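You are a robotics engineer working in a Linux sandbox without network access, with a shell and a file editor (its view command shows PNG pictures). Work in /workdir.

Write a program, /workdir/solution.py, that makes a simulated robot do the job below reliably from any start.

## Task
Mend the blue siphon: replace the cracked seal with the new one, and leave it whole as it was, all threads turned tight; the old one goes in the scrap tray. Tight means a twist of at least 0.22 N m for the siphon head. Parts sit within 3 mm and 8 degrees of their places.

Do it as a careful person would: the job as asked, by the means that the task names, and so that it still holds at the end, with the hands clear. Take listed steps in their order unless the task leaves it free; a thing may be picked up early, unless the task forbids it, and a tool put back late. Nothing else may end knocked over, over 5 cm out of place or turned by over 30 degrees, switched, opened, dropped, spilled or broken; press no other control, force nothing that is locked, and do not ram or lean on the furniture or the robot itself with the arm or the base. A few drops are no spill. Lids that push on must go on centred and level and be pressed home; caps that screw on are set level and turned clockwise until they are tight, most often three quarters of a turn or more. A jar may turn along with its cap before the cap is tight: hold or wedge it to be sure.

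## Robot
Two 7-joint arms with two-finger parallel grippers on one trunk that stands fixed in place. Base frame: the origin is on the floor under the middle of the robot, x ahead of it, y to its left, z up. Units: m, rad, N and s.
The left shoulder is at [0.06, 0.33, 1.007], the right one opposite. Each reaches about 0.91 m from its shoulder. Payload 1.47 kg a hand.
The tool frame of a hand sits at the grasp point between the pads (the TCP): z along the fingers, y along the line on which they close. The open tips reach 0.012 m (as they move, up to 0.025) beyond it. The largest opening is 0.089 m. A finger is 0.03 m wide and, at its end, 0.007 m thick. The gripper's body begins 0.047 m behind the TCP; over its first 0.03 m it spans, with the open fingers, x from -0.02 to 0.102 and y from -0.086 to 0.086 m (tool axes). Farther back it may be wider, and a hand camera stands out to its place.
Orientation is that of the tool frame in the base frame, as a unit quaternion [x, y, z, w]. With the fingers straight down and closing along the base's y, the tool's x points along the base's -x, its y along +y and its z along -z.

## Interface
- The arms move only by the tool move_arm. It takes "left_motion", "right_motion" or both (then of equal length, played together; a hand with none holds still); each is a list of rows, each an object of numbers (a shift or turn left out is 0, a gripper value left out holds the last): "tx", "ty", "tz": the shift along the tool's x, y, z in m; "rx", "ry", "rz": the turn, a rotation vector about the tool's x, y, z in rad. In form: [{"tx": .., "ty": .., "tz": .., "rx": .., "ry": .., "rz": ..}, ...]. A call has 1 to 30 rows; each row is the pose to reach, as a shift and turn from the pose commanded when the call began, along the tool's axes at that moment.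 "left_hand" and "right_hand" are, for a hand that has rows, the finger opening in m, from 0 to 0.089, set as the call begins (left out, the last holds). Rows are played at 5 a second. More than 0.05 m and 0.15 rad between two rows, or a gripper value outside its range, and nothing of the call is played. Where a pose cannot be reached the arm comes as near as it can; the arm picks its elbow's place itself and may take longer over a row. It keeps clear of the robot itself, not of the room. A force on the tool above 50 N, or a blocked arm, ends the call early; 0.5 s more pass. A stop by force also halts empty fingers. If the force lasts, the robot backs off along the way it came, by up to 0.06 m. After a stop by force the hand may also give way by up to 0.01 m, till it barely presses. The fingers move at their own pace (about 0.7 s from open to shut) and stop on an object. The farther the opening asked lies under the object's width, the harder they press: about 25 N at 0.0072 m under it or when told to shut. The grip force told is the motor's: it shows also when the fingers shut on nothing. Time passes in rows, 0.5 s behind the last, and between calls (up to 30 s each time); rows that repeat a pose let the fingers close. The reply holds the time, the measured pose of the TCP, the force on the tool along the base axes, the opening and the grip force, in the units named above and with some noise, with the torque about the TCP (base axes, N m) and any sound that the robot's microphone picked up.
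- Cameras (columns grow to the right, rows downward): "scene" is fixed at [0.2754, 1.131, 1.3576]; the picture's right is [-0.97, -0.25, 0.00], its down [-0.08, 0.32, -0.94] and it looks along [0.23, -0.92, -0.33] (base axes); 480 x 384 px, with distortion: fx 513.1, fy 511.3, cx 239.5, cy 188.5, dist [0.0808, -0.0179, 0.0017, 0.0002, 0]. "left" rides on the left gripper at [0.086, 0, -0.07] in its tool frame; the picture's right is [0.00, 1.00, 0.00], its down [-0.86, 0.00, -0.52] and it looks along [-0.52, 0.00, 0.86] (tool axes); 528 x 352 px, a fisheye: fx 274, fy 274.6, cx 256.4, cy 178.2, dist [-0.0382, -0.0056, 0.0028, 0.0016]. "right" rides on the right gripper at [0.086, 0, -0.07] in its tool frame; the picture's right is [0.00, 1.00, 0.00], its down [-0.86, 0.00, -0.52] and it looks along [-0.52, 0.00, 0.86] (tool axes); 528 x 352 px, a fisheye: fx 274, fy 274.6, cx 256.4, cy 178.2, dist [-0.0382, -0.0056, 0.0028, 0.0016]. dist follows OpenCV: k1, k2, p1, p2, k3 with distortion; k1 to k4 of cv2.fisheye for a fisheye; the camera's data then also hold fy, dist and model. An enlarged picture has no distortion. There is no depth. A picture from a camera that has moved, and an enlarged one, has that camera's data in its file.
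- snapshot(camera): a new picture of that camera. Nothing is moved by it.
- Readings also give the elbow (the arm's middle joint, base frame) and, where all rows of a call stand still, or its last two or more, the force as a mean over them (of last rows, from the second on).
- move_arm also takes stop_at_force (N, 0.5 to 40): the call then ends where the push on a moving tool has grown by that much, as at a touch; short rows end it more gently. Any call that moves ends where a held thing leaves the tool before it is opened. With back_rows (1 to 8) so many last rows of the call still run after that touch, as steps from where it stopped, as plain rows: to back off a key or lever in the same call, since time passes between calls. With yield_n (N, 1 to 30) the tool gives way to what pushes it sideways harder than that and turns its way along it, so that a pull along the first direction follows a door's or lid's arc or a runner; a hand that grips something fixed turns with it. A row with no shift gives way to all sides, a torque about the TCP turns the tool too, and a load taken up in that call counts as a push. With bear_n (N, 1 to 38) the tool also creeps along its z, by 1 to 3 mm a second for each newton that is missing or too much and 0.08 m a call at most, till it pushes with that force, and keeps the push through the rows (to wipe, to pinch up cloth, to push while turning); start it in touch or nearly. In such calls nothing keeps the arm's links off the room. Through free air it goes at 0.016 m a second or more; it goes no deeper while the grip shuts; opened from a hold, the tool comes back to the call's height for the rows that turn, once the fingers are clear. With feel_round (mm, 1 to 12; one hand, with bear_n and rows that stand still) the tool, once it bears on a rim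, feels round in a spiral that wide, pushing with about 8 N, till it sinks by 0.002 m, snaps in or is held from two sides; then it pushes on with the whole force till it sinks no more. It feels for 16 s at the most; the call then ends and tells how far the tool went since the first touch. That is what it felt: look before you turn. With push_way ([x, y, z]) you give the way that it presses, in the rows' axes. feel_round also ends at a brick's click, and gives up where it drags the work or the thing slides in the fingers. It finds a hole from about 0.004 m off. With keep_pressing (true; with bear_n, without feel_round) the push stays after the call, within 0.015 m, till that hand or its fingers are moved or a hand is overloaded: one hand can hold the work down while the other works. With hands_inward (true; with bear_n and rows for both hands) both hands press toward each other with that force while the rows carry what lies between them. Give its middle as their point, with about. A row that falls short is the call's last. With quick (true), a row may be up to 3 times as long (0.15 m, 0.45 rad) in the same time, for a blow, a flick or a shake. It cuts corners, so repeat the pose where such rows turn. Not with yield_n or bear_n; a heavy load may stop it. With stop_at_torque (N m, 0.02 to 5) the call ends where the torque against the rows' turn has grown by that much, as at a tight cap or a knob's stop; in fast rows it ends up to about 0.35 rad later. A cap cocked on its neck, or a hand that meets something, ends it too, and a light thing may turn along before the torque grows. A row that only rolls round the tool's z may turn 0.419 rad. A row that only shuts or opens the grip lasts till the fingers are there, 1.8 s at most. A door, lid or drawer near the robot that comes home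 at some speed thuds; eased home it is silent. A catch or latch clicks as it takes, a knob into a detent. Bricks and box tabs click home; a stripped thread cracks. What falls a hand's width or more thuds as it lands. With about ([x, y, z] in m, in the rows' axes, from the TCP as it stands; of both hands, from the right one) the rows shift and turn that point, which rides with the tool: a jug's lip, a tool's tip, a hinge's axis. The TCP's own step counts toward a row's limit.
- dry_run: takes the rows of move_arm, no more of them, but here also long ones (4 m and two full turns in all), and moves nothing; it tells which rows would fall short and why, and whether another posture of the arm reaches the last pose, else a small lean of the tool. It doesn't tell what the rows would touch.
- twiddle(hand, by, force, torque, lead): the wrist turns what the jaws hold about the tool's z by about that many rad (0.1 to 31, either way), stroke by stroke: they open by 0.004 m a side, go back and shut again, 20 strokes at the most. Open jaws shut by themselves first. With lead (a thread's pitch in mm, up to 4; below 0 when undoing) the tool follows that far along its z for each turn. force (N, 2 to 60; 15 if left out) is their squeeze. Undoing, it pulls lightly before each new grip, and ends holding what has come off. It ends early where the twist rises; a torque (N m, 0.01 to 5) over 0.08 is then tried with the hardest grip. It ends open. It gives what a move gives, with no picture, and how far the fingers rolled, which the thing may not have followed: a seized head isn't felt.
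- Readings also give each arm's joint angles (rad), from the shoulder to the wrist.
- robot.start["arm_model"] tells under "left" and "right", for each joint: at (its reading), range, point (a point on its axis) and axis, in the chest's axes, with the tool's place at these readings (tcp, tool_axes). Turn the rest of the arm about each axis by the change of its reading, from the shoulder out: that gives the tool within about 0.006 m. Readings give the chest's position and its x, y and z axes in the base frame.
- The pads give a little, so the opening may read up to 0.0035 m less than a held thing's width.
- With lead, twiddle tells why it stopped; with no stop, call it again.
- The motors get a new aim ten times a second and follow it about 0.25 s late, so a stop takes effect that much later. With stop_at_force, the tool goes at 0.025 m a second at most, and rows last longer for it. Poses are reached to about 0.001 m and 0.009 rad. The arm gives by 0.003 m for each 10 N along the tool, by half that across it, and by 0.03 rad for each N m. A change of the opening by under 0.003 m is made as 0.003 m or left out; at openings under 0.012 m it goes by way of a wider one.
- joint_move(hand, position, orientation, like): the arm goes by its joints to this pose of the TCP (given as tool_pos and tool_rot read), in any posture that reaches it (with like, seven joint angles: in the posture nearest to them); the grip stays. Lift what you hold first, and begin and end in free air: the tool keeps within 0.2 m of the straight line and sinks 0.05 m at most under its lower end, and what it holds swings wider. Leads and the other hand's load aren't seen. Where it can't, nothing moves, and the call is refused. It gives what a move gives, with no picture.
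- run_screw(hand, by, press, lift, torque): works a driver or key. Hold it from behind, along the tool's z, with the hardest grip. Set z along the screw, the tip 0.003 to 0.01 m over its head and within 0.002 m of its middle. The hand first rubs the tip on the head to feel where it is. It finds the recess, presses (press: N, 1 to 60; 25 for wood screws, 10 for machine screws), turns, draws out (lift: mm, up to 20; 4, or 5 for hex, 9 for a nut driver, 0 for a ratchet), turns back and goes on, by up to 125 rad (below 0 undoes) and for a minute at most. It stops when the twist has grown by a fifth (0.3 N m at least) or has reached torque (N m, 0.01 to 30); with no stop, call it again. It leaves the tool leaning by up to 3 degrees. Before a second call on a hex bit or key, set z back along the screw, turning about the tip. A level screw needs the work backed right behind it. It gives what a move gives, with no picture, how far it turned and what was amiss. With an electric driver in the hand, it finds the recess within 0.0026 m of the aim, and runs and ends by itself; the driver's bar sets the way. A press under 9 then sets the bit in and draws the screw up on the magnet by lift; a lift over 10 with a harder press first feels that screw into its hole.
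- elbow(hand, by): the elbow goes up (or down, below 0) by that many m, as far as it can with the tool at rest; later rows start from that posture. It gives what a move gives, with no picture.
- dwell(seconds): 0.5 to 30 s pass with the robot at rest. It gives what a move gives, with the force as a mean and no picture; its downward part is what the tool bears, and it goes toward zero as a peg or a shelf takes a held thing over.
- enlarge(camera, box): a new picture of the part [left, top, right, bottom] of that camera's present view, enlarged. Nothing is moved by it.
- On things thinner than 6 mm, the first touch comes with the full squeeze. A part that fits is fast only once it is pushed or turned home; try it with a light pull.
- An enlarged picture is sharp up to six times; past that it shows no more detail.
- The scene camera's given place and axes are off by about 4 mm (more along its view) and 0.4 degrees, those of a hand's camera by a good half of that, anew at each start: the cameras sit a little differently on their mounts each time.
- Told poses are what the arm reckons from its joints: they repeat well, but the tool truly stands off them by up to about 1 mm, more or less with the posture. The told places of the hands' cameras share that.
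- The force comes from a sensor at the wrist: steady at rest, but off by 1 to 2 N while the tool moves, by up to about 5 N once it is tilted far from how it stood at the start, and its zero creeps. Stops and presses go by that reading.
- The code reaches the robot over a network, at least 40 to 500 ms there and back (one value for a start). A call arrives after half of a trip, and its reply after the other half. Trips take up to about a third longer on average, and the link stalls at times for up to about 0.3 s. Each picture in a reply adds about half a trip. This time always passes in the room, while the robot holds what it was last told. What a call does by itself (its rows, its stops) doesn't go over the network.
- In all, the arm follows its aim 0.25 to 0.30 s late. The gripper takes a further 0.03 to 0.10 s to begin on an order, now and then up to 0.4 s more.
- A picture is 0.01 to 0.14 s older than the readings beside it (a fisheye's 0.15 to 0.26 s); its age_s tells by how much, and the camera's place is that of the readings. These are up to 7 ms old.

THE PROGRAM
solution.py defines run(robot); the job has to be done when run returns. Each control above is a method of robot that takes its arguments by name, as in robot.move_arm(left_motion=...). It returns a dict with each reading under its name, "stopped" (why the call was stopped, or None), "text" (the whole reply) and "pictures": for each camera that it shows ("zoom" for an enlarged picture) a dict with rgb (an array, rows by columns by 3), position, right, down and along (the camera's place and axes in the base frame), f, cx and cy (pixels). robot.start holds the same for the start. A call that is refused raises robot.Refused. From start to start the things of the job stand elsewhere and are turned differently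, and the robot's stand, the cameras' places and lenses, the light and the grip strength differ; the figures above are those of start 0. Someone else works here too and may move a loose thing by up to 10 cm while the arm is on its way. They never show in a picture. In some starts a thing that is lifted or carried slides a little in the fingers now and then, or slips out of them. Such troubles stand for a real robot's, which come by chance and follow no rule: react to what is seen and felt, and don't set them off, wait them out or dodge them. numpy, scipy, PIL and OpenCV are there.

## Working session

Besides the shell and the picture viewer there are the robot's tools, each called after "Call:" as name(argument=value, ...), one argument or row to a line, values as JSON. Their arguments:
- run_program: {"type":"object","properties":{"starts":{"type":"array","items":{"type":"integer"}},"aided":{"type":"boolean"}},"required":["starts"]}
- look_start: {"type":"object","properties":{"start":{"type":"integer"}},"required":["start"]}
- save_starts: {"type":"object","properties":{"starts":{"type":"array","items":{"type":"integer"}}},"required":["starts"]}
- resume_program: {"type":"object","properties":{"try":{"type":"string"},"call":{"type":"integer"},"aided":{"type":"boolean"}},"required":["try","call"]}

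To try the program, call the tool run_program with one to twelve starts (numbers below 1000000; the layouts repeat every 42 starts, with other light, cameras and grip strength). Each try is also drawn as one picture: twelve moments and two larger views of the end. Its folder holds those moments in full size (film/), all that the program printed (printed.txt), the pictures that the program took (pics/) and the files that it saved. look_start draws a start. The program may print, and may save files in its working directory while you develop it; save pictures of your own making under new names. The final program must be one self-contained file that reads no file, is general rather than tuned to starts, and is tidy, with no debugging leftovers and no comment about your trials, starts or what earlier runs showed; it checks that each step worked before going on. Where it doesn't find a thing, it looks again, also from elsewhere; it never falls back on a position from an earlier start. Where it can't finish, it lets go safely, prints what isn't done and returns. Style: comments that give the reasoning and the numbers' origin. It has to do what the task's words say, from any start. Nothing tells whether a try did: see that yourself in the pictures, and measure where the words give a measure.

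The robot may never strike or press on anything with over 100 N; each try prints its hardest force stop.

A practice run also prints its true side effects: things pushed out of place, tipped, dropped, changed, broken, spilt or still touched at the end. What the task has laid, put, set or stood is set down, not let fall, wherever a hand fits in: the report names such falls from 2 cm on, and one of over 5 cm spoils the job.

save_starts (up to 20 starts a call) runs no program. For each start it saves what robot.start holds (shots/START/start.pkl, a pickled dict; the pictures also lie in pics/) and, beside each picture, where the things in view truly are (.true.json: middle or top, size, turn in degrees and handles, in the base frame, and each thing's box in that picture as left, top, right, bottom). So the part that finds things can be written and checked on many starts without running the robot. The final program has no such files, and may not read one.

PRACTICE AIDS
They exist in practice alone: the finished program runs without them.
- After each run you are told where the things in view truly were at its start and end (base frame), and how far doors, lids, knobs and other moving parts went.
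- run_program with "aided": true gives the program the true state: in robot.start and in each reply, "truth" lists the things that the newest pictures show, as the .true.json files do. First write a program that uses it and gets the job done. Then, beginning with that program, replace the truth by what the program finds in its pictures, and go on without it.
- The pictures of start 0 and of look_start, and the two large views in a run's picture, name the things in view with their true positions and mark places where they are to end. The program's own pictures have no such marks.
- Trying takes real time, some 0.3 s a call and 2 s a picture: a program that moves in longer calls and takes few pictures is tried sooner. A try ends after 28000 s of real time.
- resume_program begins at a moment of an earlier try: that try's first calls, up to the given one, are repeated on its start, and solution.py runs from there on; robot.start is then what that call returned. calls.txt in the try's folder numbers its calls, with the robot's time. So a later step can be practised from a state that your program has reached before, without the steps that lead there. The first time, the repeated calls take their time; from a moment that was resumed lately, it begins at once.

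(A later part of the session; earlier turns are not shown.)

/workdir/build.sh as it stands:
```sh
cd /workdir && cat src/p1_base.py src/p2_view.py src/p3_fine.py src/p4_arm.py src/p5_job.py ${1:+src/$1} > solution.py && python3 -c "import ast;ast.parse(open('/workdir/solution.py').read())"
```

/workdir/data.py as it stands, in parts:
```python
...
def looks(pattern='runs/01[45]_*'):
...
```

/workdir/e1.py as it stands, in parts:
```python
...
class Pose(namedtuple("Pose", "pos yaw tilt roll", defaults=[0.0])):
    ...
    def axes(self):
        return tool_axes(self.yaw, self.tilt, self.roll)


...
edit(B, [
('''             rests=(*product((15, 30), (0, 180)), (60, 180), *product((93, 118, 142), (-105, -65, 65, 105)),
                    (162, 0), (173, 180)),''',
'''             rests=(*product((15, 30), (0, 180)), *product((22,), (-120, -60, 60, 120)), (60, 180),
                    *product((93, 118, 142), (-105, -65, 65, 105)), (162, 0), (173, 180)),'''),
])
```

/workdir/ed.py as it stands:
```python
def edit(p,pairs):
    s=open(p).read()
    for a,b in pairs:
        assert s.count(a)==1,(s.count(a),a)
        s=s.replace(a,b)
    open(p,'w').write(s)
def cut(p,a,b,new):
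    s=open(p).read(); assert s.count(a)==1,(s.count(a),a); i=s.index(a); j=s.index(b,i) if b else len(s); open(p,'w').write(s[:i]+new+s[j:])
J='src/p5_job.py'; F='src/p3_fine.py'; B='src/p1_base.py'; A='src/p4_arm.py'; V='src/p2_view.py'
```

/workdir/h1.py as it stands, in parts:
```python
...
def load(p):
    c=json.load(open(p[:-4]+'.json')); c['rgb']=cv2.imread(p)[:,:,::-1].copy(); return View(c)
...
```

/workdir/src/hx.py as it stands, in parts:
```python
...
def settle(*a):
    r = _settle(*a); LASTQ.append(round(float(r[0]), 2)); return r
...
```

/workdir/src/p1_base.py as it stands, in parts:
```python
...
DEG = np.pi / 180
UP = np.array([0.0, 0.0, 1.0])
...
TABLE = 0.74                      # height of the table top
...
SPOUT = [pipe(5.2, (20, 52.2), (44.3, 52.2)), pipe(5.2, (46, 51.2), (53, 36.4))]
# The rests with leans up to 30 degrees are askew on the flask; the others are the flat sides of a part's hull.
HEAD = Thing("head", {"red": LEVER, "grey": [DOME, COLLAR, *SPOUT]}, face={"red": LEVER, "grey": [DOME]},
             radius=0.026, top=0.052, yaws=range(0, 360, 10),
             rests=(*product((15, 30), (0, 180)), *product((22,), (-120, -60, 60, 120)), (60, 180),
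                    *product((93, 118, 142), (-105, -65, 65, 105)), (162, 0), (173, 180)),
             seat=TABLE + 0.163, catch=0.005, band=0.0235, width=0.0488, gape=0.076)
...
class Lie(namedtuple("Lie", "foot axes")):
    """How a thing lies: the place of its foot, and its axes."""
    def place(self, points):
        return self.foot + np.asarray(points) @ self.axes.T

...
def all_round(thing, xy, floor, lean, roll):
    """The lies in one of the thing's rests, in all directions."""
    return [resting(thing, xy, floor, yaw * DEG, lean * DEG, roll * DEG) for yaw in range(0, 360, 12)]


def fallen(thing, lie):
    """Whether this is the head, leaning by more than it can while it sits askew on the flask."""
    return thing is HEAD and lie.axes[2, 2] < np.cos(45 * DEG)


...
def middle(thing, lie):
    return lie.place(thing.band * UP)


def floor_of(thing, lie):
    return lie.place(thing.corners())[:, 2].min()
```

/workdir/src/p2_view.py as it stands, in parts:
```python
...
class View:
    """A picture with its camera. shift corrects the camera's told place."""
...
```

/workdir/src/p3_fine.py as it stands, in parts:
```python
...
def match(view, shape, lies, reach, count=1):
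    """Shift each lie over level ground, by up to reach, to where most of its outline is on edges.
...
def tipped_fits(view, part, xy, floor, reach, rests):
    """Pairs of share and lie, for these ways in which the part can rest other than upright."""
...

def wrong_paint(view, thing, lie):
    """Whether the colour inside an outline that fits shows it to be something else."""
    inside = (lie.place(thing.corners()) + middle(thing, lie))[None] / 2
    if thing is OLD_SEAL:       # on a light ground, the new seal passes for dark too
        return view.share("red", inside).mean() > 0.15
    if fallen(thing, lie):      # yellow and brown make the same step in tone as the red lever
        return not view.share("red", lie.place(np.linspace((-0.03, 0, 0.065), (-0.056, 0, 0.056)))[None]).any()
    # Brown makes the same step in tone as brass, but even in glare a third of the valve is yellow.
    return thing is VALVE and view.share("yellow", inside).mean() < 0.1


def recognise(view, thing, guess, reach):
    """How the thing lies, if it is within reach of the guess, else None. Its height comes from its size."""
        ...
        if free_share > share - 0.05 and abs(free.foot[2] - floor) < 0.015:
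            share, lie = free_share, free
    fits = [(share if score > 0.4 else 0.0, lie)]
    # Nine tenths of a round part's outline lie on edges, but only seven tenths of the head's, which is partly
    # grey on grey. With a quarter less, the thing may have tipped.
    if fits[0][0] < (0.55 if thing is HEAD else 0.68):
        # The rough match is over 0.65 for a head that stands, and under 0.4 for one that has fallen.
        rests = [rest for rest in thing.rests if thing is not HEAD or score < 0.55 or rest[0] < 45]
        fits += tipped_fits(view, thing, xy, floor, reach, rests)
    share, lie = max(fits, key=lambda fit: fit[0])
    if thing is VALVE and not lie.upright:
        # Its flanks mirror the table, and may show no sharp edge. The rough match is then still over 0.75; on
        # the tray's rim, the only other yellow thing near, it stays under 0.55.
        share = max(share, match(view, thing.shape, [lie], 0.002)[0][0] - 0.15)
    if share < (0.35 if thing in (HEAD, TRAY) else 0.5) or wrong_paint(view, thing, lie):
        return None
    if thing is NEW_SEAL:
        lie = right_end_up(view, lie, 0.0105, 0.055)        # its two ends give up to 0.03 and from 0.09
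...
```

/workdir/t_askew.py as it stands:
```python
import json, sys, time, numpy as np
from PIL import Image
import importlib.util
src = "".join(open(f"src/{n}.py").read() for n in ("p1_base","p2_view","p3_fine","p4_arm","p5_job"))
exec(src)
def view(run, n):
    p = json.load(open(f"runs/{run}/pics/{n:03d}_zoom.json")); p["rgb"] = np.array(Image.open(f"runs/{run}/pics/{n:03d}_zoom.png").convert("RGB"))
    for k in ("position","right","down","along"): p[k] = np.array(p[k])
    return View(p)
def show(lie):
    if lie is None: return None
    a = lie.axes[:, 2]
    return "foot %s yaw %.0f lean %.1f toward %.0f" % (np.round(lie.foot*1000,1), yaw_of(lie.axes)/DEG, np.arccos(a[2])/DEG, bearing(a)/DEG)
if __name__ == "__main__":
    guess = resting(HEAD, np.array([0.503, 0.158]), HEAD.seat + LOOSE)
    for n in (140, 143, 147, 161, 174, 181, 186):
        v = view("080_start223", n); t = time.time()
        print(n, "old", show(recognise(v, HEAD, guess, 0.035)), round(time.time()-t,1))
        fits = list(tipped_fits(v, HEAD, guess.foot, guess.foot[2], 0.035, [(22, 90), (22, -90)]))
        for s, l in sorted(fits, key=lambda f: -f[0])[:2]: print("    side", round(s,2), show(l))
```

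View /workdir/m1.png

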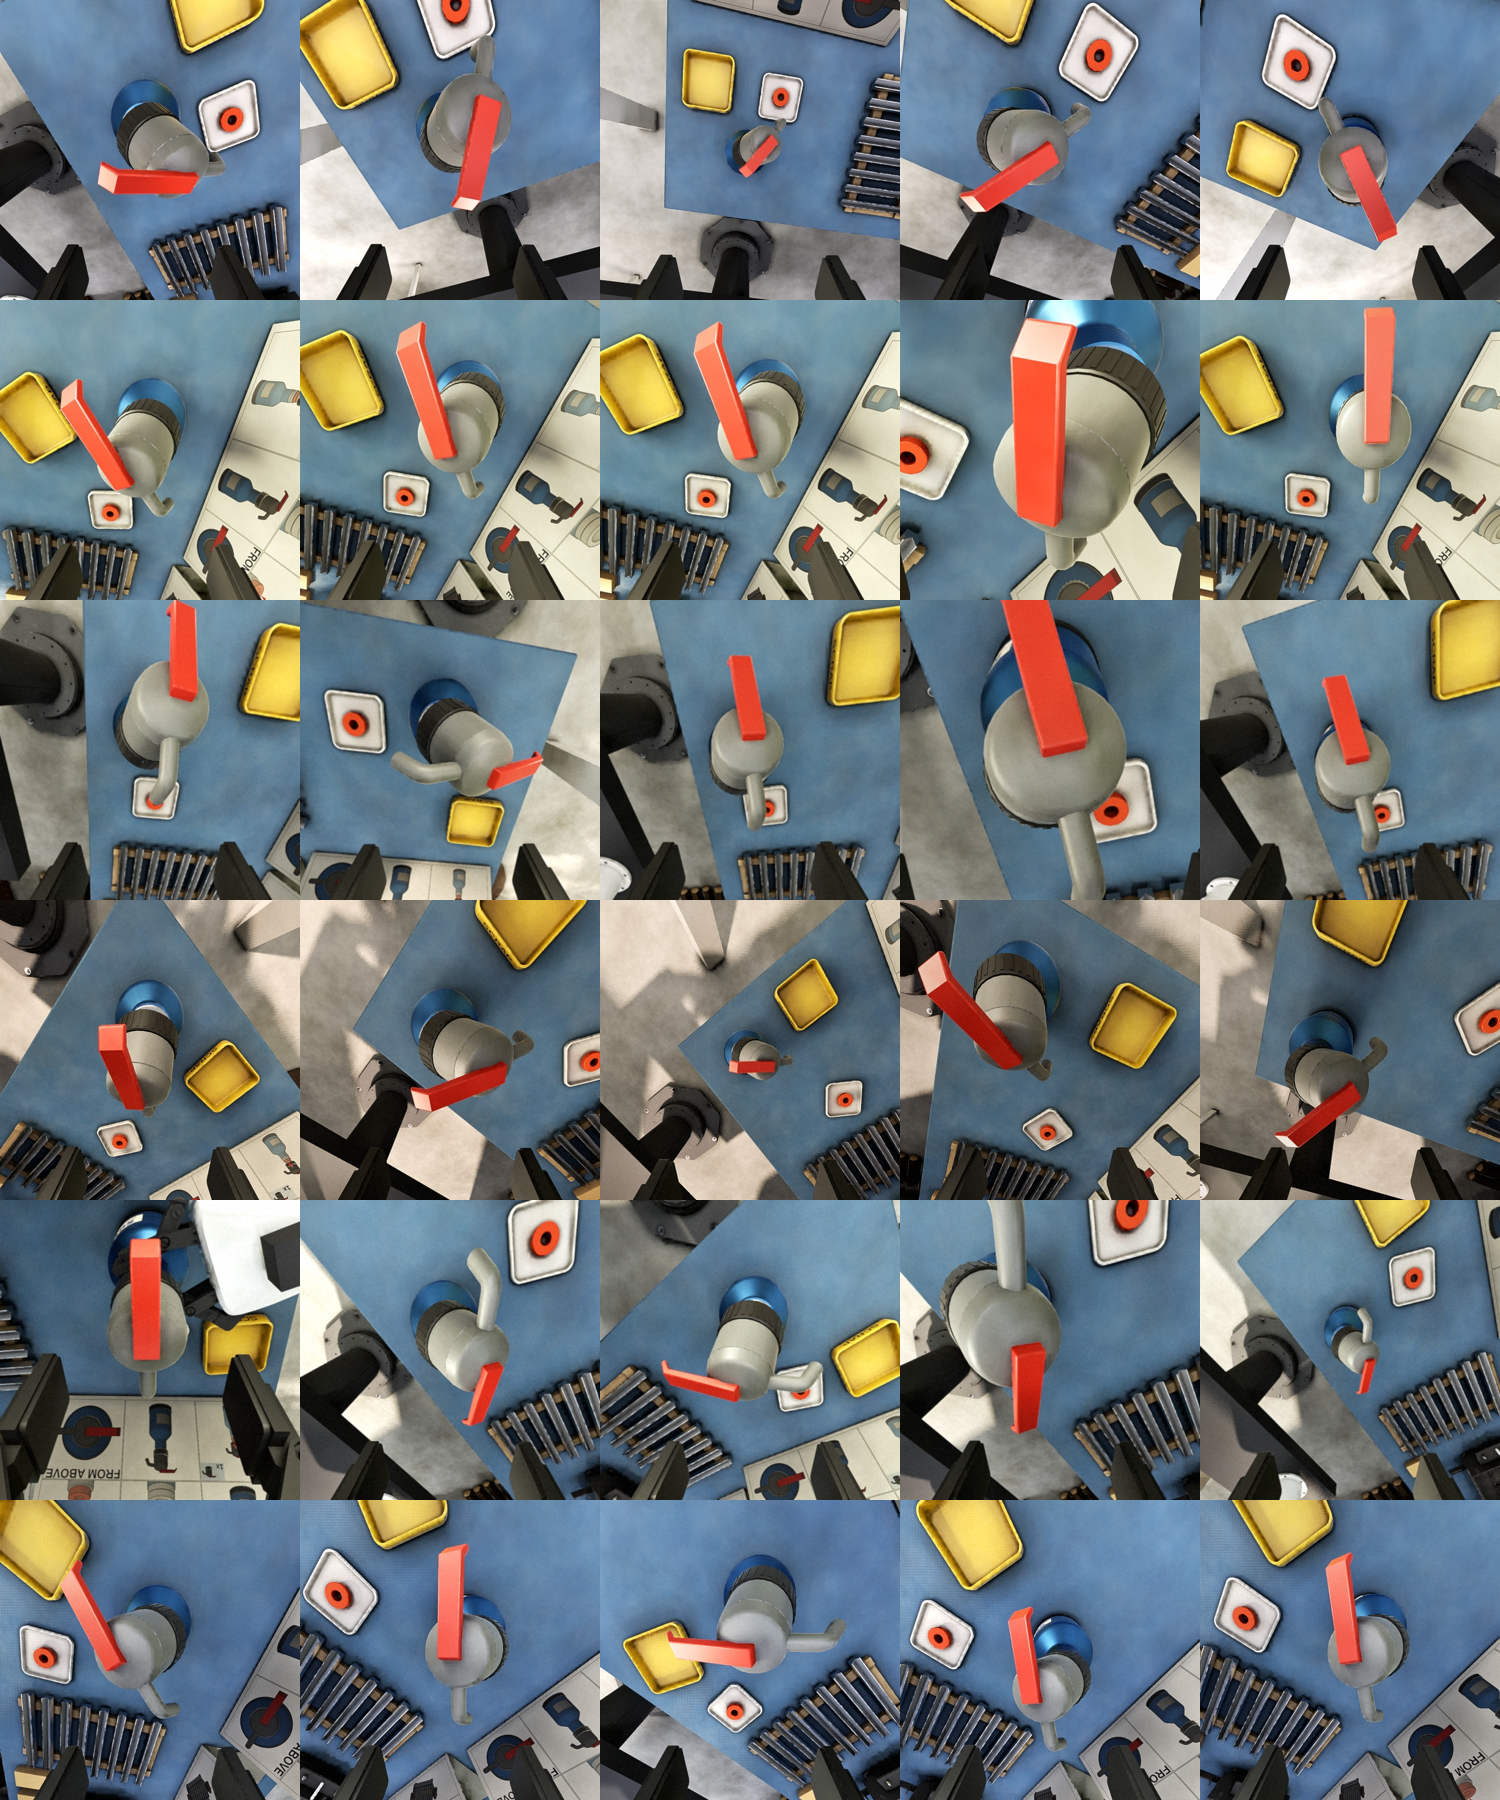

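```bash
cd /workdir; cat > e2.py <<'E'
from ed import *
edit(B, [
('''             rests=(*product((15, 30), (0, 180)), *product((22,), (-120, -60, 60, 120)), (60, 180),
                    *product((93, 118, 142), (-105, -65, 65, 105)), (162, 0), (173, 180)),''',
'''             rests=(*product((15, 30), (0, 180)), (60, 180), *product((93, 118, 142), (-105, -65, 65, 105)),
                    (162, 0), (173, 180)),'''),
("# The rests with leans up to 30 degrees are askew on the flask; the others are the flat sides of a part's hull.",
 "# The rests with leans up to 30 degrees are askew on a rim; the others are the flat sides of a part's hull."),
])
edit(F, [
('''def wrong_paint(view, thing, lie):''', '''def hanging_fits(view, xy, floor, reach):
    """Pairs of share and lie for a head that hangs on the valve. It then leans by up to 40 degrees, any way."""
    lies = [lie for lean, roll in product((22, 34), range(0, 360, 30)) for lie in all_round(HEAD, xy, floor, lean, roll)]
    for _, lie in match(view, HEAD.shape, lies, reach)[:8]:
        for _ in range(3):          # each time draws it in by a few degrees
            share, lie = settle(view, HEAD.shape, lie, np.eye(6))
        if not (lie.upright or fallen(HEAD, lie)):
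            yield share - 0.1, lie


def wrong_paint(view, thing, lie):'''),
('''        fits += tipped_fits(view, thing, xy, floor, reach, rests)
''', '''        hangs = thing is HEAD and floor > TABLE + 0.1
        fits += hanging_fits(view, xy, floor, reach) if hangs else tipped_fits(view, thing, xy, floor, reach, rests)
'''),
])
E
python3 e2.py; cat > t_askew3.py <<'E'
from t_askew import *
from multiprocessing import Pool
import glob, os
jobs = []
for s in (1067, 1068, 1070, 1071, 1072, 1076, 1069, 1075):
    run = f"081_start{s}"; L = json.load(open(f"runs/{run}/looks.json")); pics = {}
    for f in glob.glob(f"runs/{run}/pics/*_zoom.json"): pics[int(os.path.basename(f)[:3])] = json.load(open(f))["position"]
    ls = [l for l in L if l["kind"] == "head" and l["truth"] and l["truth"].get("tilt", 0) > 10 and l["truth"]["centre"][2] > 0.9][:2]
    for l in ls:
        n = min((k for k in pics if k > l["call"]), key=lambda k: np.linalg.norm(np.array(pics[k]) - l["cam"]) + 1e-7 * k)
        jobs.append((run, n, l))
def one(job):
    run, n, l = job
    v = view(run, n)
    if l["b"]: v = View(v.picture, np.array(l["axes"]) @ l["b"])
    guess = Lie(np.array(l["guess"]), np.array(l["gaxes"])); t = time.time()
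    fits = []
    global hanging_fits
    _h = hanging_fits
    def spy(*a):
        fits.extend(_h(*a)); return fits
    hanging_fits = spy
    lie = recognise(v, HEAD, guess, 0.035); hanging_fits = _h
    T = l["truth"]
    err = None if lie is None else np.round((lie.place(.035 * UP) - T["centre"]) * 1000, 1)
    return f"{run[-4:]} {n} true yaw {T['yaw']} lean {T['tilt']} | {show(lie)} err {err} shares {sorted([round(float(f[0]),2) for f in fits])[::-1][:3]} {time.time()-t:.0f}s"
if __name__ == "__main__":
    with Pool(2) as p:
        for o in p.imap(one, jobs): print(o, flush=True)
E
OMP_NUM_THREADS=1 timeout 200 python3 t_askew3.py
```

```text
1067 139 true yaw -33.0 lean 35 | foot [615.7   6.  919.7] yaw -40 lean 34.2 toward -58 err [-0.9  1.3 -0.4] shares [] 7s
1067 143 true yaw -33.0 lean 35 | foot [615.7   5.8 920.1] yaw -40 lean 33.9 toward -57 err [-0.8  1.3  0.1] shares [] 7s
1068 139 true yaw -48.0 lean 26 | foot [678.  -66.  916.5] yaw -54 lean 26.4 toward -116 err [ 1.1  1.  -0.1] shares [] 7s
1068 143 true yaw -48.0 lean 26 | foot [677.8 -66.2 917.2] yaw -54 lean 26.3 toward -116 err [1.1 0.8 0.6] shares [] 7s
1070 140 true yaw -86.0 lean 37 | foot [453.1 -26.  920.4] yaw -94 lean 37.0 toward 66 err [-0.4 -0.7 -0.7] shares [] 7s
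1070 144 true yaw -86.0 lean 37 | foot [453.4 -25.8 920.6] yaw -95 lean 37.5 toward 67 err [-0.2 -0.2 -0.7] shares [] 7s
1071 139 true yaw -35.0 lean 36 | foot [573.1  88.7 921.4] yaw -43 lean 36.0 toward -59 err [-0.4  0.   0.7] shares [] 7s
1071 143 true yaw -35.0 lean 36 | foot [573.1  88.8 921.3] yaw -43 lean 35.5 toward -61 err [-0.9  0.1  0.8] shares [] 7s
1072 153 true yaw 52.0 lean 32 | foot [515.  -21.9 919.7] yaw 58 lean 31.5 toward -56 err [-0.9  0.8  0.5] shares [] 7s
1072 157 true yaw 52.0 lean 32 | foot [514.3 -21.7 919.9] yaw 57 lean 32.0 toward -56 err [-1.3  0.9  0.6] shares [] 7s
1076 140 true yaw -44.0 lean 25 | foot [ 682.4 -106.1  917.7] yaw -41 lean 25.2 toward -158 err [-0.4  0.2  0.4] shares [] 8s
1076 144 true yaw -44.0 lean 25 | foot [ 681.9 -106.4  917.7] yaw -40 lean 24.8 toward -158 err [-0.7  0.   0.5] shares [] 8s
1069 138 true yaw -41.0 lean 28 | foot [481.8  99.9 917.5] yaw -47 lean 27.8 toward 79 err [-0.  -0.1 -1.5] shares [] 9s
1069 142 true yaw -41.0 lean 28 | foot [482.   99.7 918.4] yaw -47 lean 27.8 toward 80 err [-0.1 -0.2 -0.6] shares [] 9s
1075 137 true yaw -61.0 lean 31 | foot [595.9  16.4 918.4] yaw -69 lean 31.3 toward 58 err [-0.4  0.8 -0.7] shares [] 8s
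1075 141 true yaw -61.0 lean 31 | foot [596.   17.  918.5] yaw -69 lean 31.0 toward 58 err [-0.4  1.3 -0.5] shares [] 8s
```

```bash
cd /workdir; cat > e3.py <<'E'
from ed import *
cut(F, 'def hanging_fits(', 'def wrong_paint(', '''def hanging_fit(view, xy, floor, reach):
    """Share and lie for a head that hangs on the valve, which makes it lean by 24 to 37 degrees, any way."""
    rests = product((22, 34), range(0, 360, 30))
    lies = [lie for rest in rests for lie in all_round(HEAD, xy, floor, *rest)]
    fits = match(view, HEAD.shape, lies, reach)[:8]
    for _ in range(3):              # each time draws them in by a few degrees
        fits = [settle(view, HEAD.shape, lie, np.eye(6)) for _, lie in fits]
    share, lie = max(fits, key=lambda fit: fit[0])
    hangs = lie.axes[2, 2] < np.cos(15 * DEG) and not fallen(HEAD, lie)
    return (share - 0.1) * hangs, lie       # it has more ways to fit by chance


''')
edit(F, [('''        hangs = thing is HEAD and floor > TABLE + 0.1
        fits += hanging_fits(view, xy, floor, reach) if hangs else tipped_fits(view, thing, xy, floor, reach, rests)
''', '''        if thing is HEAD and floor > TABLE + 0.1:
            fits.append(hanging_fit(view, xy, floor, reach))
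        else:
            fits += tipped_fits(view, thing, xy, floor, reach, rests)
''')])
E
python3 e3.py; cat > t_askew4.py <<'E'
from t_askew import *
from multiprocessing import Pool
import glob, os
jobs = []
for s in range(1067, 1077):
    run = f"081_start{s}"; L = json.load(open(f"runs/{run}/looks.json")); pics = {}
    for f in glob.glob(f"runs/{run}/pics/*_zoom.json"): pics[int(os.path.basename(f)[:3])] = json.load(open(f))["position"]
    H = [l for l in L if l["kind"] == "head" and l["truth"] and l["truth"]["centre"][2] > 0.9]
    for l in [l for l in H if l["call"] < 60][1:6:4] + [l for l in H if l["truth"].get("tilt", 0) > 10][2:3]:
        n = min((k for k in pics if k > l["call"]), key=lambda k: np.linalg.norm(np.array(pics[k]) - l["cam"]) + 1e-7 * k)
        jobs.append((run, n, l))
def one(job):
    run, n, l = job
    v = view(run, n)
    if l["b"]: v = View(v.picture, np.array(l["axes"]) @ l["b"])
    guess = Lie(np.array(l["guess"]), np.array(l["gaxes"]))
    s, lie = hanging_fit(v, middle(HEAD, guess), floor_of(HEAD, guess), 0.035)
    return f"{run[-4:]} {n} true lean {l['truth'].get('tilt')} | {s:.2f} {show(lie)}"
if __name__ == "__main__":
    with Pool(2) as p:
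        for o in p.imap(one, jobs): print(o, flush=True)
E
OMP_NUM_THREADS=1 timeout 150 python3 t_askew4.py; for s in 1067 1071; do echo == $s; grep -n -v "look . head\|scan" runs/081_start$s/log.txt | awk -F: '{ $1=""; print }' | awk '$1>=126' | head -8 | cut -c1-200; grep "look . head" runs/081_start$s/log.txt | awk '$1>=126' | sed -E 's/^([0-9]+) .*(NONE.*|err.*)/\1 \2/' | head -14 | tr '\n' ';'; echo; done
```

```text
1067 13 true lean 0 | 0.00 foot [614.3   7.8 904.6] yaw -68 lean 0.3 toward 144
1067 36 true lean 0 | 0.00 foot [614.9   7.4 903.2] yaw -68 lean 0.3 toward 30
1067 151 true lean 35 | 0.64 foot [615.7   5.3 920. ] yaw -40 lean 34.2 toward -57
1068 13 true lean 0 | 0.00 foot [677.8 -65.1 904.5] yaw -88 lean 1.4 toward 17
1068 35 true lean 0 | 0.00 foot [676.3 -65.1 903.1] yaw -88 lean 1.8 toward 3
1068 147 true lean 26 | 0.66 foot [677.7 -66.2 917.1] yaw -54 lean 26.3 toward -116
1069 13 true lean 0 | 0.00 foot [481.4  99.3 906.6] yaw -67 lean 0.2 toward 120
1069 35 true lean 0 | 0.00 foot [482.5  98.3 903.6] yaw -67 lean 1.0 toward 107
1069 146 true lean 28 | 0.53 foot [482.5 100.1 918.3] yaw -47 lean 27.8 toward 80
1070 13 true lean 0 | 0.00 foot [455.6 -27.5 906.6] yaw -121 lean 0.5 toward 57
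1070 36 true lean 0 | 0.00 foot [452.3 -28.1 902.9] yaw -121 lean 0.3 toward 42
1070 148 true lean 37 | 0.60 foot [453.7 -25.7 921. ] yaw -95 lean 37.0 toward 68
1071 13 true lean 0 | 0.00 foot [567.7  91.8 903. ] yaw -77 lean 0.4 toward 115
1071 36 true lean 1 | 0.00 foot [572.4  90.  904.9] yaw -77 lean 1.0 toward 73
1071 150 true lean 36 | 0.69 foot [573.7  88.3 921. ] yaw -43 lean 35.6 toward -60
1072 13 true lean 0 | 0.00 foot [516.5 -20.  902.7] yaw -46 lean 0.9 toward 133
1072 36 true lean 0 | 0.00 foot [513.7 -20.8 903.5] yaw -46 lean 0.4 toward 117
1072 161 true lean 32 | 0.54 foot [514.8 -22.4 918.9] yaw 58 lean 31.9 toward -56
1073 13 true lean 0 | 0.00 foot [450.2  93.4 904.6] yaw -112 lean 1.0 toward -33
1073 37 true lean 0 | 0.00 foot [449.6  92.2 903.5] yaw -112 lean 0.9 toward 85
1073 148 true lean 34 | 0.58 foot [448.9  95.1 921. ] yaw -73 lean 33.7 toward 97
1074 14 true lean 0 | 0.00 foot [534.6 144.1 908.4] yaw -89 lean 0.6 toward 33
1074 36 true lean 0 | 0.00 foot [532.6 144.9 903.4] yaw -88 lean 0.5 toward -167
1074 152 true lean 39 | 0.48 foot [535.7 143.6 921.5] yaw -45 lean 38.2 toward -35
1075 13 true lean 0 | 0.00 foot [597.1  15.1 906.2] yaw -92 lean 0.6 toward -5
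1075 34 true lean 0 | 0.00 foot [596.4  15.7 903.1] yaw -92 lean 0.5 toward -74
1075 145 true lean 31 | 0.65 foot [596.3  16.5 918.4] yaw -69 lean 31.4 toward 58
1076 13 true lean 0 | 0.00 foot [ 683.8 -105.2  904.3] yaw -86 lean 0.4 toward 92
1076 36 true lean 0 | 0.00 foot [ 682.4 -106.   903.1] yaw -85 lean 0.6 toward 46
1076 148 true lean 25 | 0.62 foot [ 682.  -106.4  917.7] yaw -40 lean 25.3 toward -158
== 1067
 130 take left head  -> False
 130 move head table -> None
 130 best_plan head table -> (64, 'head', 'table', 'left', 56, -25)
 255 take left head  -> False
 255 move head table -> None
 255 best_plan valve table -> (0, 'valve', 'table', 'left', 180, 0)
 260 look l valve NONE None
 263 look l valve NONE None
130 err [ -4.1  -0.  -10.5] -33.00 35;134 err [ 28.7  16.4 -29.6] -33.00 35;137 NONE ([0.627, -0.012, 0.949], 35);143 err [-11.3   8.5  -7.3] -33.00 35;146 err [ -5.2  -1.  -13.5] -33.00 35;150 err [ 32.2  18.6 -36.5] -33.00 35;153 NONE ([0.627, -0.012, 0.949], 35);159 err [-9.6  7.8 -7.2] -33.00 35;162 NONE ([0.627, -0.012, 0.949], 35);165 err [ -4.2   5.7 -14.3] -33.00 35;168 NONE ([0.627, -0.012, 0.949], 35);175 NONE ([0.627, -0.012, 0.949], 35);180 NONE ([0.627, -0.012, 0.949], 35);185 NONE ([0.627, -0.012, 0.949], 35);
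== 1071
 202 untwist left [ 2.3 -0.4 -1.8  1.4 -0.4  1.7 -1.7] -> [ 0.3  0.1 -0.   1.4  0.   1.6 -1.9] [ 0.4 -0.3  0.1]
 236   ! left  [('heard', 'thud, thud')]
 248 recover -> None
 248 best_plan valve table -> (0, 'valve', 'table', 'left', 145, 0)
 253 look l valve NONE ([0.636, 0.075, 0.75], 91)
 256 look l valve NONE ([0.636, 0.075, 0.75], 91)
 262 look l valve NONE ([0.636, 0.075, 0.75], 91)
 265 look l valve NONE ([0.636, 0.075, 0.75], 91)
129 err [-0.4 -0.1  0.3] -35.00 36;132 err [-1.  -2.  -5.2] -35.00 36;135 NONE ([0.584, 0.071, 0.949], 36);138 err [-2.1  0.7  3.6] -35.00 36;141 err [-5.8 -4.8 -6.3] -35.00 36;144 NONE ([0.584, 0.071, 0.949], 36);152 NONE ([0.584, 0.071, 0.949], 36);155 err [ -9.7 -12.2  -6.8] -35.00 36;158 err [ 0.3 -1.4 -2.5] -35.00 36;161 NONE ([0.584, 0.071, 0.949], 36);164 err [-0.4  0.1  0.2] -35.00 36;167 err [ -8.3  -8.  -19.5] -35.00 36;170 err [ 5.9 -2.6 -7.1] -35.00 36;173 NONE ([0.584, 0.071, 0.949], 36);
```

```bash
cd /workdir; sh build.sh; awk 'length>120{print FILENAME": "FNR}' solution.py; python3 -m pyflakes solution.py 2>/dev/null; grep -n "practice\|truth\|open(" solution.py; cp solution.py old/solution_clean_v7.py; mkdir -p old/src_v7; cp src/p[1-5]*.py old/src_v7/; diff old/solution_clean_v6.py solution.py | grep '^>'
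```

```text
> # The rests with leans up to 30 degrees are askew on a rim; the others are the flat sides of a part's hull.
> def hanging_fit(view, xy, floor, reach):
>     """Share and lie for a head that hangs on the valve, which makes it lean by 24 to 37 degrees, any way."""
>     rests = product((22, 34), range(0, 360, 30))
>     lies = [lie for rest in rests for lie in all_round(HEAD, xy, floor, *rest)]
>     fits = match(view, HEAD.shape, lies, reach)[:8]
>     for _ in range(3):              # each time draws them in by a few degrees
>         fits = [settle(view, HEAD.shape, lie, np.eye(6)) for _, lie in fits]
>     share, lie = max(fits, key=lambda fit: fit[0])
>     hangs = lie.axes[2, 2] < np.cos(15 * DEG) and not fallen(HEAD, lie)
>     return (share - 0.1) * hangs, lie       # it has more ways to fit by chance
> 
> 
>         if thing is HEAD and floor > TABLE + 0.1:
>             fits.append(hanging_fit(view, xy, floor, reach))
>         else:
>             fits += tipped_fits(view, thing, xy, floor, reach, rests)
> def tool_axes(yaw, tilt=0.0, roll=0.0):
>     return np.array([[-c, -s, 0], [-s, c, 0], [0, 0, -1.0]]) @ Rotation.from_euler("XY", [roll, tilt]).as_matrix()
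> 
> 
> class Pose(namedtuple("Pose", "pos yaw tilt roll", defaults=[0.0])):
>     """A pose of the TCP.
> 
>     At tilt 0 the fingers point down and the hand's camera looks along the bearing yaw; tilt leans the hand
>     about the line on which the fingers close, so that a round part stays upright in them. At tilt -90 degrees
>     the fingers are level and point along yaw, with the camera underneath. roll takes that line off the level.
>     yaw is not wrapped, because the last joint has only one turn: it says which way round the wrist is wound.
>     """
> 
>     @property
>     def axes(self):
>         return tool_axes(self.yaw, self.tilt, self.roll)
> def drawn_up(pose, by):
>     """Raised along the pads' faces, so that what lies between them is passed without a touch."""
>     return pose._replace(pos=pose.pos - by * tool_axes(pose.yaw, 0.0, pose.roll)[:, 2])
> 
> 
>         along = pose.axes[:, 2]
>                       Rotation.from_matrix(self.aim_axes.T @ pose.axes).as_rotvec()]
>             tilt, roll = np.arctan2(self.axes[2, 0], -self.axes[2, 2]), -np.arcsin(self.axes[2, 1])
>             self.pose, self.aim_pos, self.aim_axes = Pose(self.pos, yaw, tilt, roll), self.pos, self.axes
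>             self.pose, self.aim_pos, self.aim_axes = last, last.pos, last.axes
>         turn = np.linalg.norm(np.subtract(goal[1:], start[1:]))
>         turn = Rotation.from_matrix(pose.axes)
>     centres = np.array([pose.pos + balls[:, :3] @ pose.axes.T for pose in poses])
>     roll = 0.0
>     if part is HEAD and not (lie.upright or fallen(part, lie)):
>         # It hangs askew on the valve. Level fingers would lever it upright, and sweep the valve out with its foot.
>         axis = tool_axes(yaw).T @ lie.axes[:, 2]
>         roll = np.arctan2(axis[1], -axis[2])
>     along, (band, width) = tool_axes(yaw, tilt, roll)[:, 2], handle(part, lie)
>     return Pose(tips - tip_length(width) * along, yaw, tilt, roll)
>             corners = [arm.within_reach(raised(end, max(level - end.pos[2], 0))._replace(tilt=min(end.tilt, 20 * DEG)))
>                     axis = pose.axes.T @ lie.axes[:, 2]
>         poses = [arm.within_reach(drawn_up(pose, height)) for height in np.arange(least, 0.16, 0.01)]
>         if not (arm.go(drawn_up(pose, HOVER / 2), step=0.005, stop_at_force=6)
>                     cost += self.next_grip_cost(part, xy, pose.axes @ arm.grip.axes)
```

Call:
run_program(
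  starts=[223,224,225,226,227,228,229,230,231,232,233,234],
)

```text
start 223: the program ran to its end; ended at 655 s after 356 calls; force stops 0; side effects: none; picture: runs/082_start223/film.png
truly, at the start (base frame, m): siphon flask middle [0.501, 0.158, 0.829], turned -84.0 degrees; new seal middle [0.49, -0.067, 0.753], turned -88.0 degrees; siphon head middle [0.501, 0.157, 0.938], turned -84.0 degrees; scrap top [0.64, 0.155, 0.744], turned -90.0 degrees; spares dish middle [0.49, -0.067, 0.746], turned -88.0 degrees; grate bar middle [0.434, -0.28, 0.757], turned 0.0 degrees; grate bar middle [0.47, -0.28, 0.757], turned 0.0 degrees; grate bar middle [0.506, -0.28, 0.757], turned 0.0 degrees; grate bar middle [0.542, -0.28, 0.757], turned 0.0 degrees
truly, at the end (base frame, m): siphon flask middle [0.502, 0.158, 0.829], turned -83.0 degrees; new seal middle [0.503, 0.157, 0.92], turned -96.0 degrees; brass valve middle [0.503, 0.157, 0.936], turned -169.0 degrees; siphon head middle [0.502, 0.157, 0.938], turned -82.0 degrees; cracked seal middle [0.642, 0.156, 0.753], turned -74.0 degrees; scrap top [0.64, 0.155, 0.744], turned -90.0 degrees; firebrick middle [0.428, -0.433, 0.751], turned 0.0 degrees; grate bar middle [0.434, -0.28, 0.757], turned 0.0 degrees; firebrick middle [0.428, -0.519, 0.751], turned 0.0 degrees; grate bar middle [0.47, -0.28, 0.757], turned 0.0 degrees
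The siphon is mended.

start 224: the program ran to its end; ended at 564 s after 325 calls; force stops 0; side effects: none; picture: runs/082_start224/film.png
truly, at the start (base frame, m): siphon flask middle [0.55, 0.139, 0.829], turned -70.0 degrees; new seal middle [0.509, -0.058, 0.753], turned -72.0 degrees; siphon head middle [0.55, 0.138, 0.938], turned -70.0 degrees; scrap top [0.686, 0.103, 0.744], turned -106.0 degrees; grate bar middle [0.484, -0.23, 0.757], turned 0.0 degrees; spares dish middle [0.509, -0.058, 0.746], turned -72.0 degrees; grate bar middle [0.52, -0.23, 0.757], turned 0.0 degrees
truly, at the end (base frame, m): siphon flask middle [0.548, 0.139, 0.829], turned -69.0 degrees; new seal middle [0.548, 0.139, 0.92], turned -84.0 degrees; brass valve middle [0.548, 0.14, 0.936], turned -59.0 degrees; siphon head middle [0.548, 0.139, 0.938], turned -69.0 degrees; cracked seal middle [0.686, 0.102, 0.753], turned -118.0 degrees; scrap top [0.686, 0.103, 0.744], turned -106.0 degrees; firebrick middle [0.478, -0.383, 0.751], turned 0.0 degrees; firebrick middle [0.478, -0.469, 0.751], turned 0.0 degrees
The siphon is mended.

start 225: the program ran to its end; ended at 624 s after 326 calls; force stops 0; side effects: none; picture: runs/082_start225/film.png
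truly, at the start (base frame, m): siphon flask middle [0.382, -0.073, 0.829], turned -93.0 degrees; new seal middle [0.377, -0.184, 0.753], turned -86.0 degrees; siphon head middle [0.382, -0.073, 0.938], turned -93.0 degrees; scrap top [0.532, -0.065, 0.744], turned 28.0 degrees; spares dish middle [0.377, -0.184, 0.746], turned -86.0 degrees; grate bar middle [0.384, -0.38, 0.757], turned 0.0 degrees; grate bar middle [0.42, -0.38, 0.757], turned 0.0 degrees
truly, at the end (base frame, m): siphon flask middle [0.387, -0.073, 0.829], turned -91.0 degrees; new seal middle [0.387, -0.074, 0.92], turned -70.0 degrees; brass valve middle [0.388, -0.074, 0.936], turned -25.0 degrees; siphon head middle [0.387, -0.074, 0.938], turned -91.0 degrees; cracked seal middle [0.532, -0.064, 0.753], turned -88.0 degrees; scrap top [0.533, -0.065, 0.744], turned 28.0 degrees; grate bar middle [0.384, -0.38, 0.757], turned 0.0 degrees; grate bar middle [0.42, -0.38, 0.757], turned 0.0 degrees; grate bar middle [0.456, -0.38, 0.757], turned 0.0 degrees; firebrick middle [0.378, -0.533, 0.751], turned 0.0 degrees; grate bar middle [0.492, -0.38, 0.757], turned 0.0 degrees; grate bar middle [0.528, -0.38, 0.757], turned 0.0 degrees
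The siphon is mended.

start 226: the program ran to its end; ended at 613 s after 355 calls; force stops 0; side effects: none; picture: runs/082_start226/film.png
truly, at the start (base frame, m): siphon flask middle [0.42, 0.042, 0.829], turned -61.0 degrees; new seal middle [0.553, -0.085, 0.753], turned -91.0 degrees; siphon head middle [0.42, 0.042, 0.938], turned -61.0 degrees; scrap top [0.575, 0.052, 0.744], turned -72.0 degrees; grate bar middle [0.384, -0.28, 0.757], turned 0.0 degrees; grate bar middle [0.42, -0.28, 0.757], turned 0.0 degrees; grate bar middle [0.456, -0.28, 0.757], turned 0.0 degrees; grate bar middle [0.492, -0.28, 0.757], turned 0.0 degrees; spares dish middle [0.553, -0.085, 0.746], turned -91.0 degrees; grate bar middle [0.528, -0.28, 0.757], turned 0.0 degrees; bar rest middle [0.51, -0.28, 0.746], turned -90.0 degrees; grate bar middle [0.564, -0.28, 0.757], turned 0.0 degrees
truly, at the end (base frame, m): siphon flask middle [0.418, 0.041, 0.829], turned -59.0 degrees; new seal middle [0.418, 0.042, 0.92], turned -82.0 degrees; brass valve middle [0.418, 0.042, 0.936], turned -125.0 degrees; siphon head middle [0.418, 0.041, 0.938], turned -59.0 degrees; cracked seal middle [0.574, 0.051, 0.753], turned -29.0 degrees; scrap top [0.575, 0.052, 0.744], turned -72.0 degrees; firebrick middle [0.378, -0.433, 0.751], turned 0.0 degrees; grate bar middle [0.384, -0.28, 0.757], turned 0.0 degrees; firebrick middle [0.378, -0.519, 0.751], turned 0.0 degrees; grate bar middle [0.42, -0.28, 0.757], turned 0.0 degrees; grate bar middle [0.456, -0.28, 0.757], turned 0.0 degrees; grate bar middle [0.492, -0.28, 0.757], turned 0.0 degrees
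The siphon is mended.

start 227: the program ran to its end; ended at 880 s after 482 calls; force stops 0; side effects: none; picture: runs/082_start227/film.png
truly, at the start (base frame, m): siphon flask middle [0.614, 0.008, 0.829], turned -68.0 degrees; new seal middle [0.735, -0.049, 0.753], turned -90.0 degrees; siphon head middle [0.614, 0.007, 0.938], turned -68.0 degrees; scrap top [0.74, 0.105, 0.744], turned -90.0 degrees
truly, at the end (base frame, m): siphon flask middle [0.614, 0.008, 0.829], turned -67.0 degrees; new seal middle [0.614, 0.008, 0.92], turned -83.0 degrees; brass valve middle [0.613, 0.007, 0.936], turned -89.0 degrees; siphon head middle [0.614, 0.007, 0.938], turned -62.0 degrees; cracked seal middle [0.742, 0.106, 0.753], turned -45.0 degrees; scrap top [0.74, 0.105, 0.744], turned -90.0 degrees
The siphon is mended.

start 228: the program ran to its end; ended at 592 s after 321 calls; force stops 0; side effects: none; picture: runs/082_start228/film.png
truly, at the start (base frame, m): siphon flask middle [0.675, -0.065, 0.829], turned -88.0 degrees; new seal middle [0.636, -0.255, 0.753], turned -79.0 degrees; siphon head middle [0.675, -0.065, 0.938], turned -88.0 degrees; scrap top [0.499, -0.114, 0.744], turned 128.0 degrees
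truly, at the end (base frame, m): siphon flask middle [0.675, -0.064, 0.829], turned -87.0 degrees; new seal middle [0.675, -0.064, 0.92], turned -79.0 degrees; brass valve middle [0.674, -0.063, 0.936], turned -87.0 degrees; siphon head middle [0.675, -0.064, 0.938], turned -82.0 degrees; cracked seal middle [0.499, -0.113, 0.753], turned -85.0 degrees; scrap top [0.499, -0.114, 0.744], turned 128.0 degrees; grate bar middle [0.434, -0.43, 0.757], turned 0.0 degrees; grate bar middle [0.47, -0.43, 0.757], turned 0.0 degrees; grate bar middle [0.506, -0.43, 0.757], turned 0.0 degrees
The siphon is mended.

start 229: the program ran to its end; ended at 622 s after 337 calls; force stops 0; side effects: none; picture: runs/082_start229/film.png
truly, at the start (base frame, m): siphon flask middle [0.482, 0.099, 0.829], turned -67.0 degrees; new seal middle [0.583, -0.153, 0.753], turned -90.0 degrees; siphon head middle [0.482, 0.098, 0.938], turned -67.0 degrees; scrap top [0.629, -0.014, 0.744], turned -28.0 degrees
truly, at the end (base frame, m): siphon flask middle [0.483, 0.098, 0.829], turned -66.0 degrees; new seal middle [0.483, 0.098, 0.92], turned -82.0 degrees; brass valve middle [0.484, 0.098, 0.936], turned -70.0 degrees; siphon head middle [0.483, 0.098, 0.938], turned -62.0 degrees; cracked seal middle [0.63, -0.014, 0.753], turned -68.0 degrees; scrap top [0.629, -0.014, 0.744], turned -28.0 degrees; grate bar middle [0.434, -0.33, 0.757], turned 0.0 degrees; firebrick middle [0.428, -0.483, 0.751], turned 0.0 degrees; grate bar middle [0.47, -0.33, 0.757], turned 0.0 degrees; grate bar middle [0.506, -0.33, 0.757], turned 0.0 degrees; firebrick middle [0.428, -0.569, 0.751], turned 0.0 degrees
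The siphon is mended.

start 230: the program ran to its end; ended at 608 s after 321 calls; force stops 0; side effects: none; picture: runs/082_start230/film.png
truly, at the start (base frame, m): siphon flask middle [0.452, -0.028, 0.829], turned -121.0 degrees; new seal middle [0.485, -0.167, 0.753], turned -88.0 degrees; siphon head middle [0.452, -0.029, 0.938], turned -121.0 degrees; scrap top [0.64, 0.055, 0.744], turned -90.0 degrees
truly, at the end (base frame, m): siphon flask middle [0.452, -0.028, 0.829], turned -118.0 degrees; new seal middle [0.453, -0.027, 0.92], turned -76.0 degrees; brass valve middle [0.452, -0.027, 0.936], turned 165.0 degrees; siphon head middle [0.452, -0.028, 0.938], turned -120.0 degrees; cracked seal middle [0.64, 0.055, 0.753], turned -122.0 degrees; scrap top [0.64, 0.055, 0.744], turned -90.0 degrees; grate bar middle [0.434, -0.38, 0.757], turned 0.0 degrees; grate bar middle [0.47, -0.38, 0.757], turned 0.0 degrees; firebrick middle [0.428, -0.533, 0.751], turned 0.0 degrees; grate bar middle [0.506, -0.38, 0.757], turned 0.0 degrees
The siphon is mended.

start 231: the program ran to its end; ended at 666 s after 350 calls; force stops 0; side effects: none; picture: runs/082_start231/film.png
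truly, at the start (base frame, m): siphon flask middle [0.569, 0.092, 0.829], turned -77.0 degrees; new seal middle [0.699, -0.14, 0.753], turned -121.0 degrees; siphon head middle [0.569, 0.091, 0.938], turned -77.0 degrees; scrap top [0.74, 0.105, 0.744], turned -90.0 degrees
truly, at the end (base frame, m): siphon flask middle [0.568, 0.092, 0.829], turned -78.0 degrees; new seal middle [0.568, 0.091, 0.92], turned -106.0 degrees; brass valve middle [0.568, 0.092, 0.938], turned 36.0 degrees; siphon head middle [0.568, 0.091, 0.938], turned -78.0 degrees; cracked seal middle [0.74, 0.104, 0.753], turned -132.0 degrees; scrap top [0.74, 0.105, 0.744], turned -90.0 degrees
The siphon is mended.

start 232: the program ran to its end; ended at 851 s after 512 calls; force stops 0; side effects: ss valve on the floor; picture: runs/082_start232/film.png
truly, at the start (base frame, m): siphon flask middle [0.516, -0.02, 0.829], turned -46.0 degrees; new seal middle [0.674, -0.021, 0.753], turned -111.0 degrees; siphon head middle [0.516, -0.02, 0.938], turned -46.0 degrees; scrap top [0.69, 0.105, 0.744], turned -90.0 degrees
truly, at the end (base frame, m): siphon flask middle [0.514, -0.022, 0.829], turned -46.0 degrees; new seal middle [0.514, -0.021, 0.92], turned -127.0 degrees; siphon head middle [0.588, -0.14, 0.775], turned -11.0 degrees; cracked seal middle [0.691, 0.106, 0.753], turned -67.0 degrees; scrap top [0.69, 0.105, 0.744], turned -90.0 degrees; grate bar middle [0.484, -0.33, 0.757], turned 0.0 degrees; firebrick middle [0.478, -0.483, 0.751], turned 0.0 degrees
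Stopped: the valve is nowhere to be seen.
Not done: the valve into the new seal; the head back on, tight.

start 233: the program ran to its end; ended at 572 s after 334 calls; force stops 0; side effects: none; picture: runs/082_start233/film.png
truly, at the start (base frame, m): siphon flask middle [0.451, 0.092, 0.829], turned -112.0 degrees; new seal middle [0.445, -0.056, 0.753], turned -106.0 degrees; siphon head middle [0.451, 0.092, 0.938], turned -112.0 degrees; scrap top [0.623, 0.126, 0.744], turned -108.0 degrees; grate bar middle [0.434, -0.23, 0.757], turned 0.0 degrees; grate bar middle [0.47, -0.23, 0.757], turned 0.0 degrees; spares dish middle [0.445, -0.056, 0.746], turned -106.0 degrees
truly, at the end (base frame, m): siphon flask middle [0.452, 0.093, 0.829], turned -112.0 degrees; new seal middle [0.453, 0.093, 0.92], turned -102.0 degrees; brass valve middle [0.453, 0.093, 0.936], turned -125.0 degrees; siphon head middle [0.452, 0.092, 0.938], turned -113.0 degrees; cracked seal middle [0.623, 0.126, 0.753], turned -111.0 degrees; scrap top [0.623, 0.126, 0.744], turned -108.0 degrees; firebrick middle [0.428, -0.383, 0.751], turned 0.0 degrees; firebrick middle [0.428, -0.469, 0.751], turned 0.0 degrees; grate bar middle [0.434, -0.23, 0.757], turned 0.0 degrees
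The siphon is mended.

start 234: the program ran to its end; ended at 653 s after 336 calls; force stops 0; side effects: none; picture: runs/082_start234/film.png
truly, at the start (base frame, m): siphon flask middle [0.533, 0.145, 0.829], turned -88.0 degrees; new seal middle [0.52, -0.024, 0.753], turned -57.0 degrees; siphon head middle [0.533, 0.144, 0.938], turned -88.0 degrees; scrap top [0.69, 0.155, 0.744], turned -90.0 degrees; spares dish middle [0.52, -0.024, 0.746], turned -57.0 degrees; grate bar middle [0.484, -0.28, 0.757], turned 0.0 degrees; grate bar middle [0.52, -0.28, 0.757], turned 0.0 degrees; grate bar middle [0.556, -0.28, 0.757], turned 0.0 degrees; grate bar middle [0.592, -0.28, 0.757], turned 0.0 degrees
truly, at the end (base frame, m): siphon flask middle [0.533, 0.144, 0.829], turned -86.0 degrees; new seal middle [0.533, 0.144, 0.92], turned -44.0 degrees; brass valve middle [0.532, 0.144, 0.936], turned 172.0 degrees; siphon head middle [0.533, 0.144, 0.938], turned -90.0 degrees; cracked seal middle [0.691, 0.155, 0.753], turned -91.0 degrees; scrap top [0.69, 0.155, 0.744], turned -90.0 degrees; firebrick middle [0.478, -0.433, 0.751], turned 0.0 degrees; grate bar middle [0.484, -0.28, 0.757], turned 0.0 degrees
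The siphon is mended.
```

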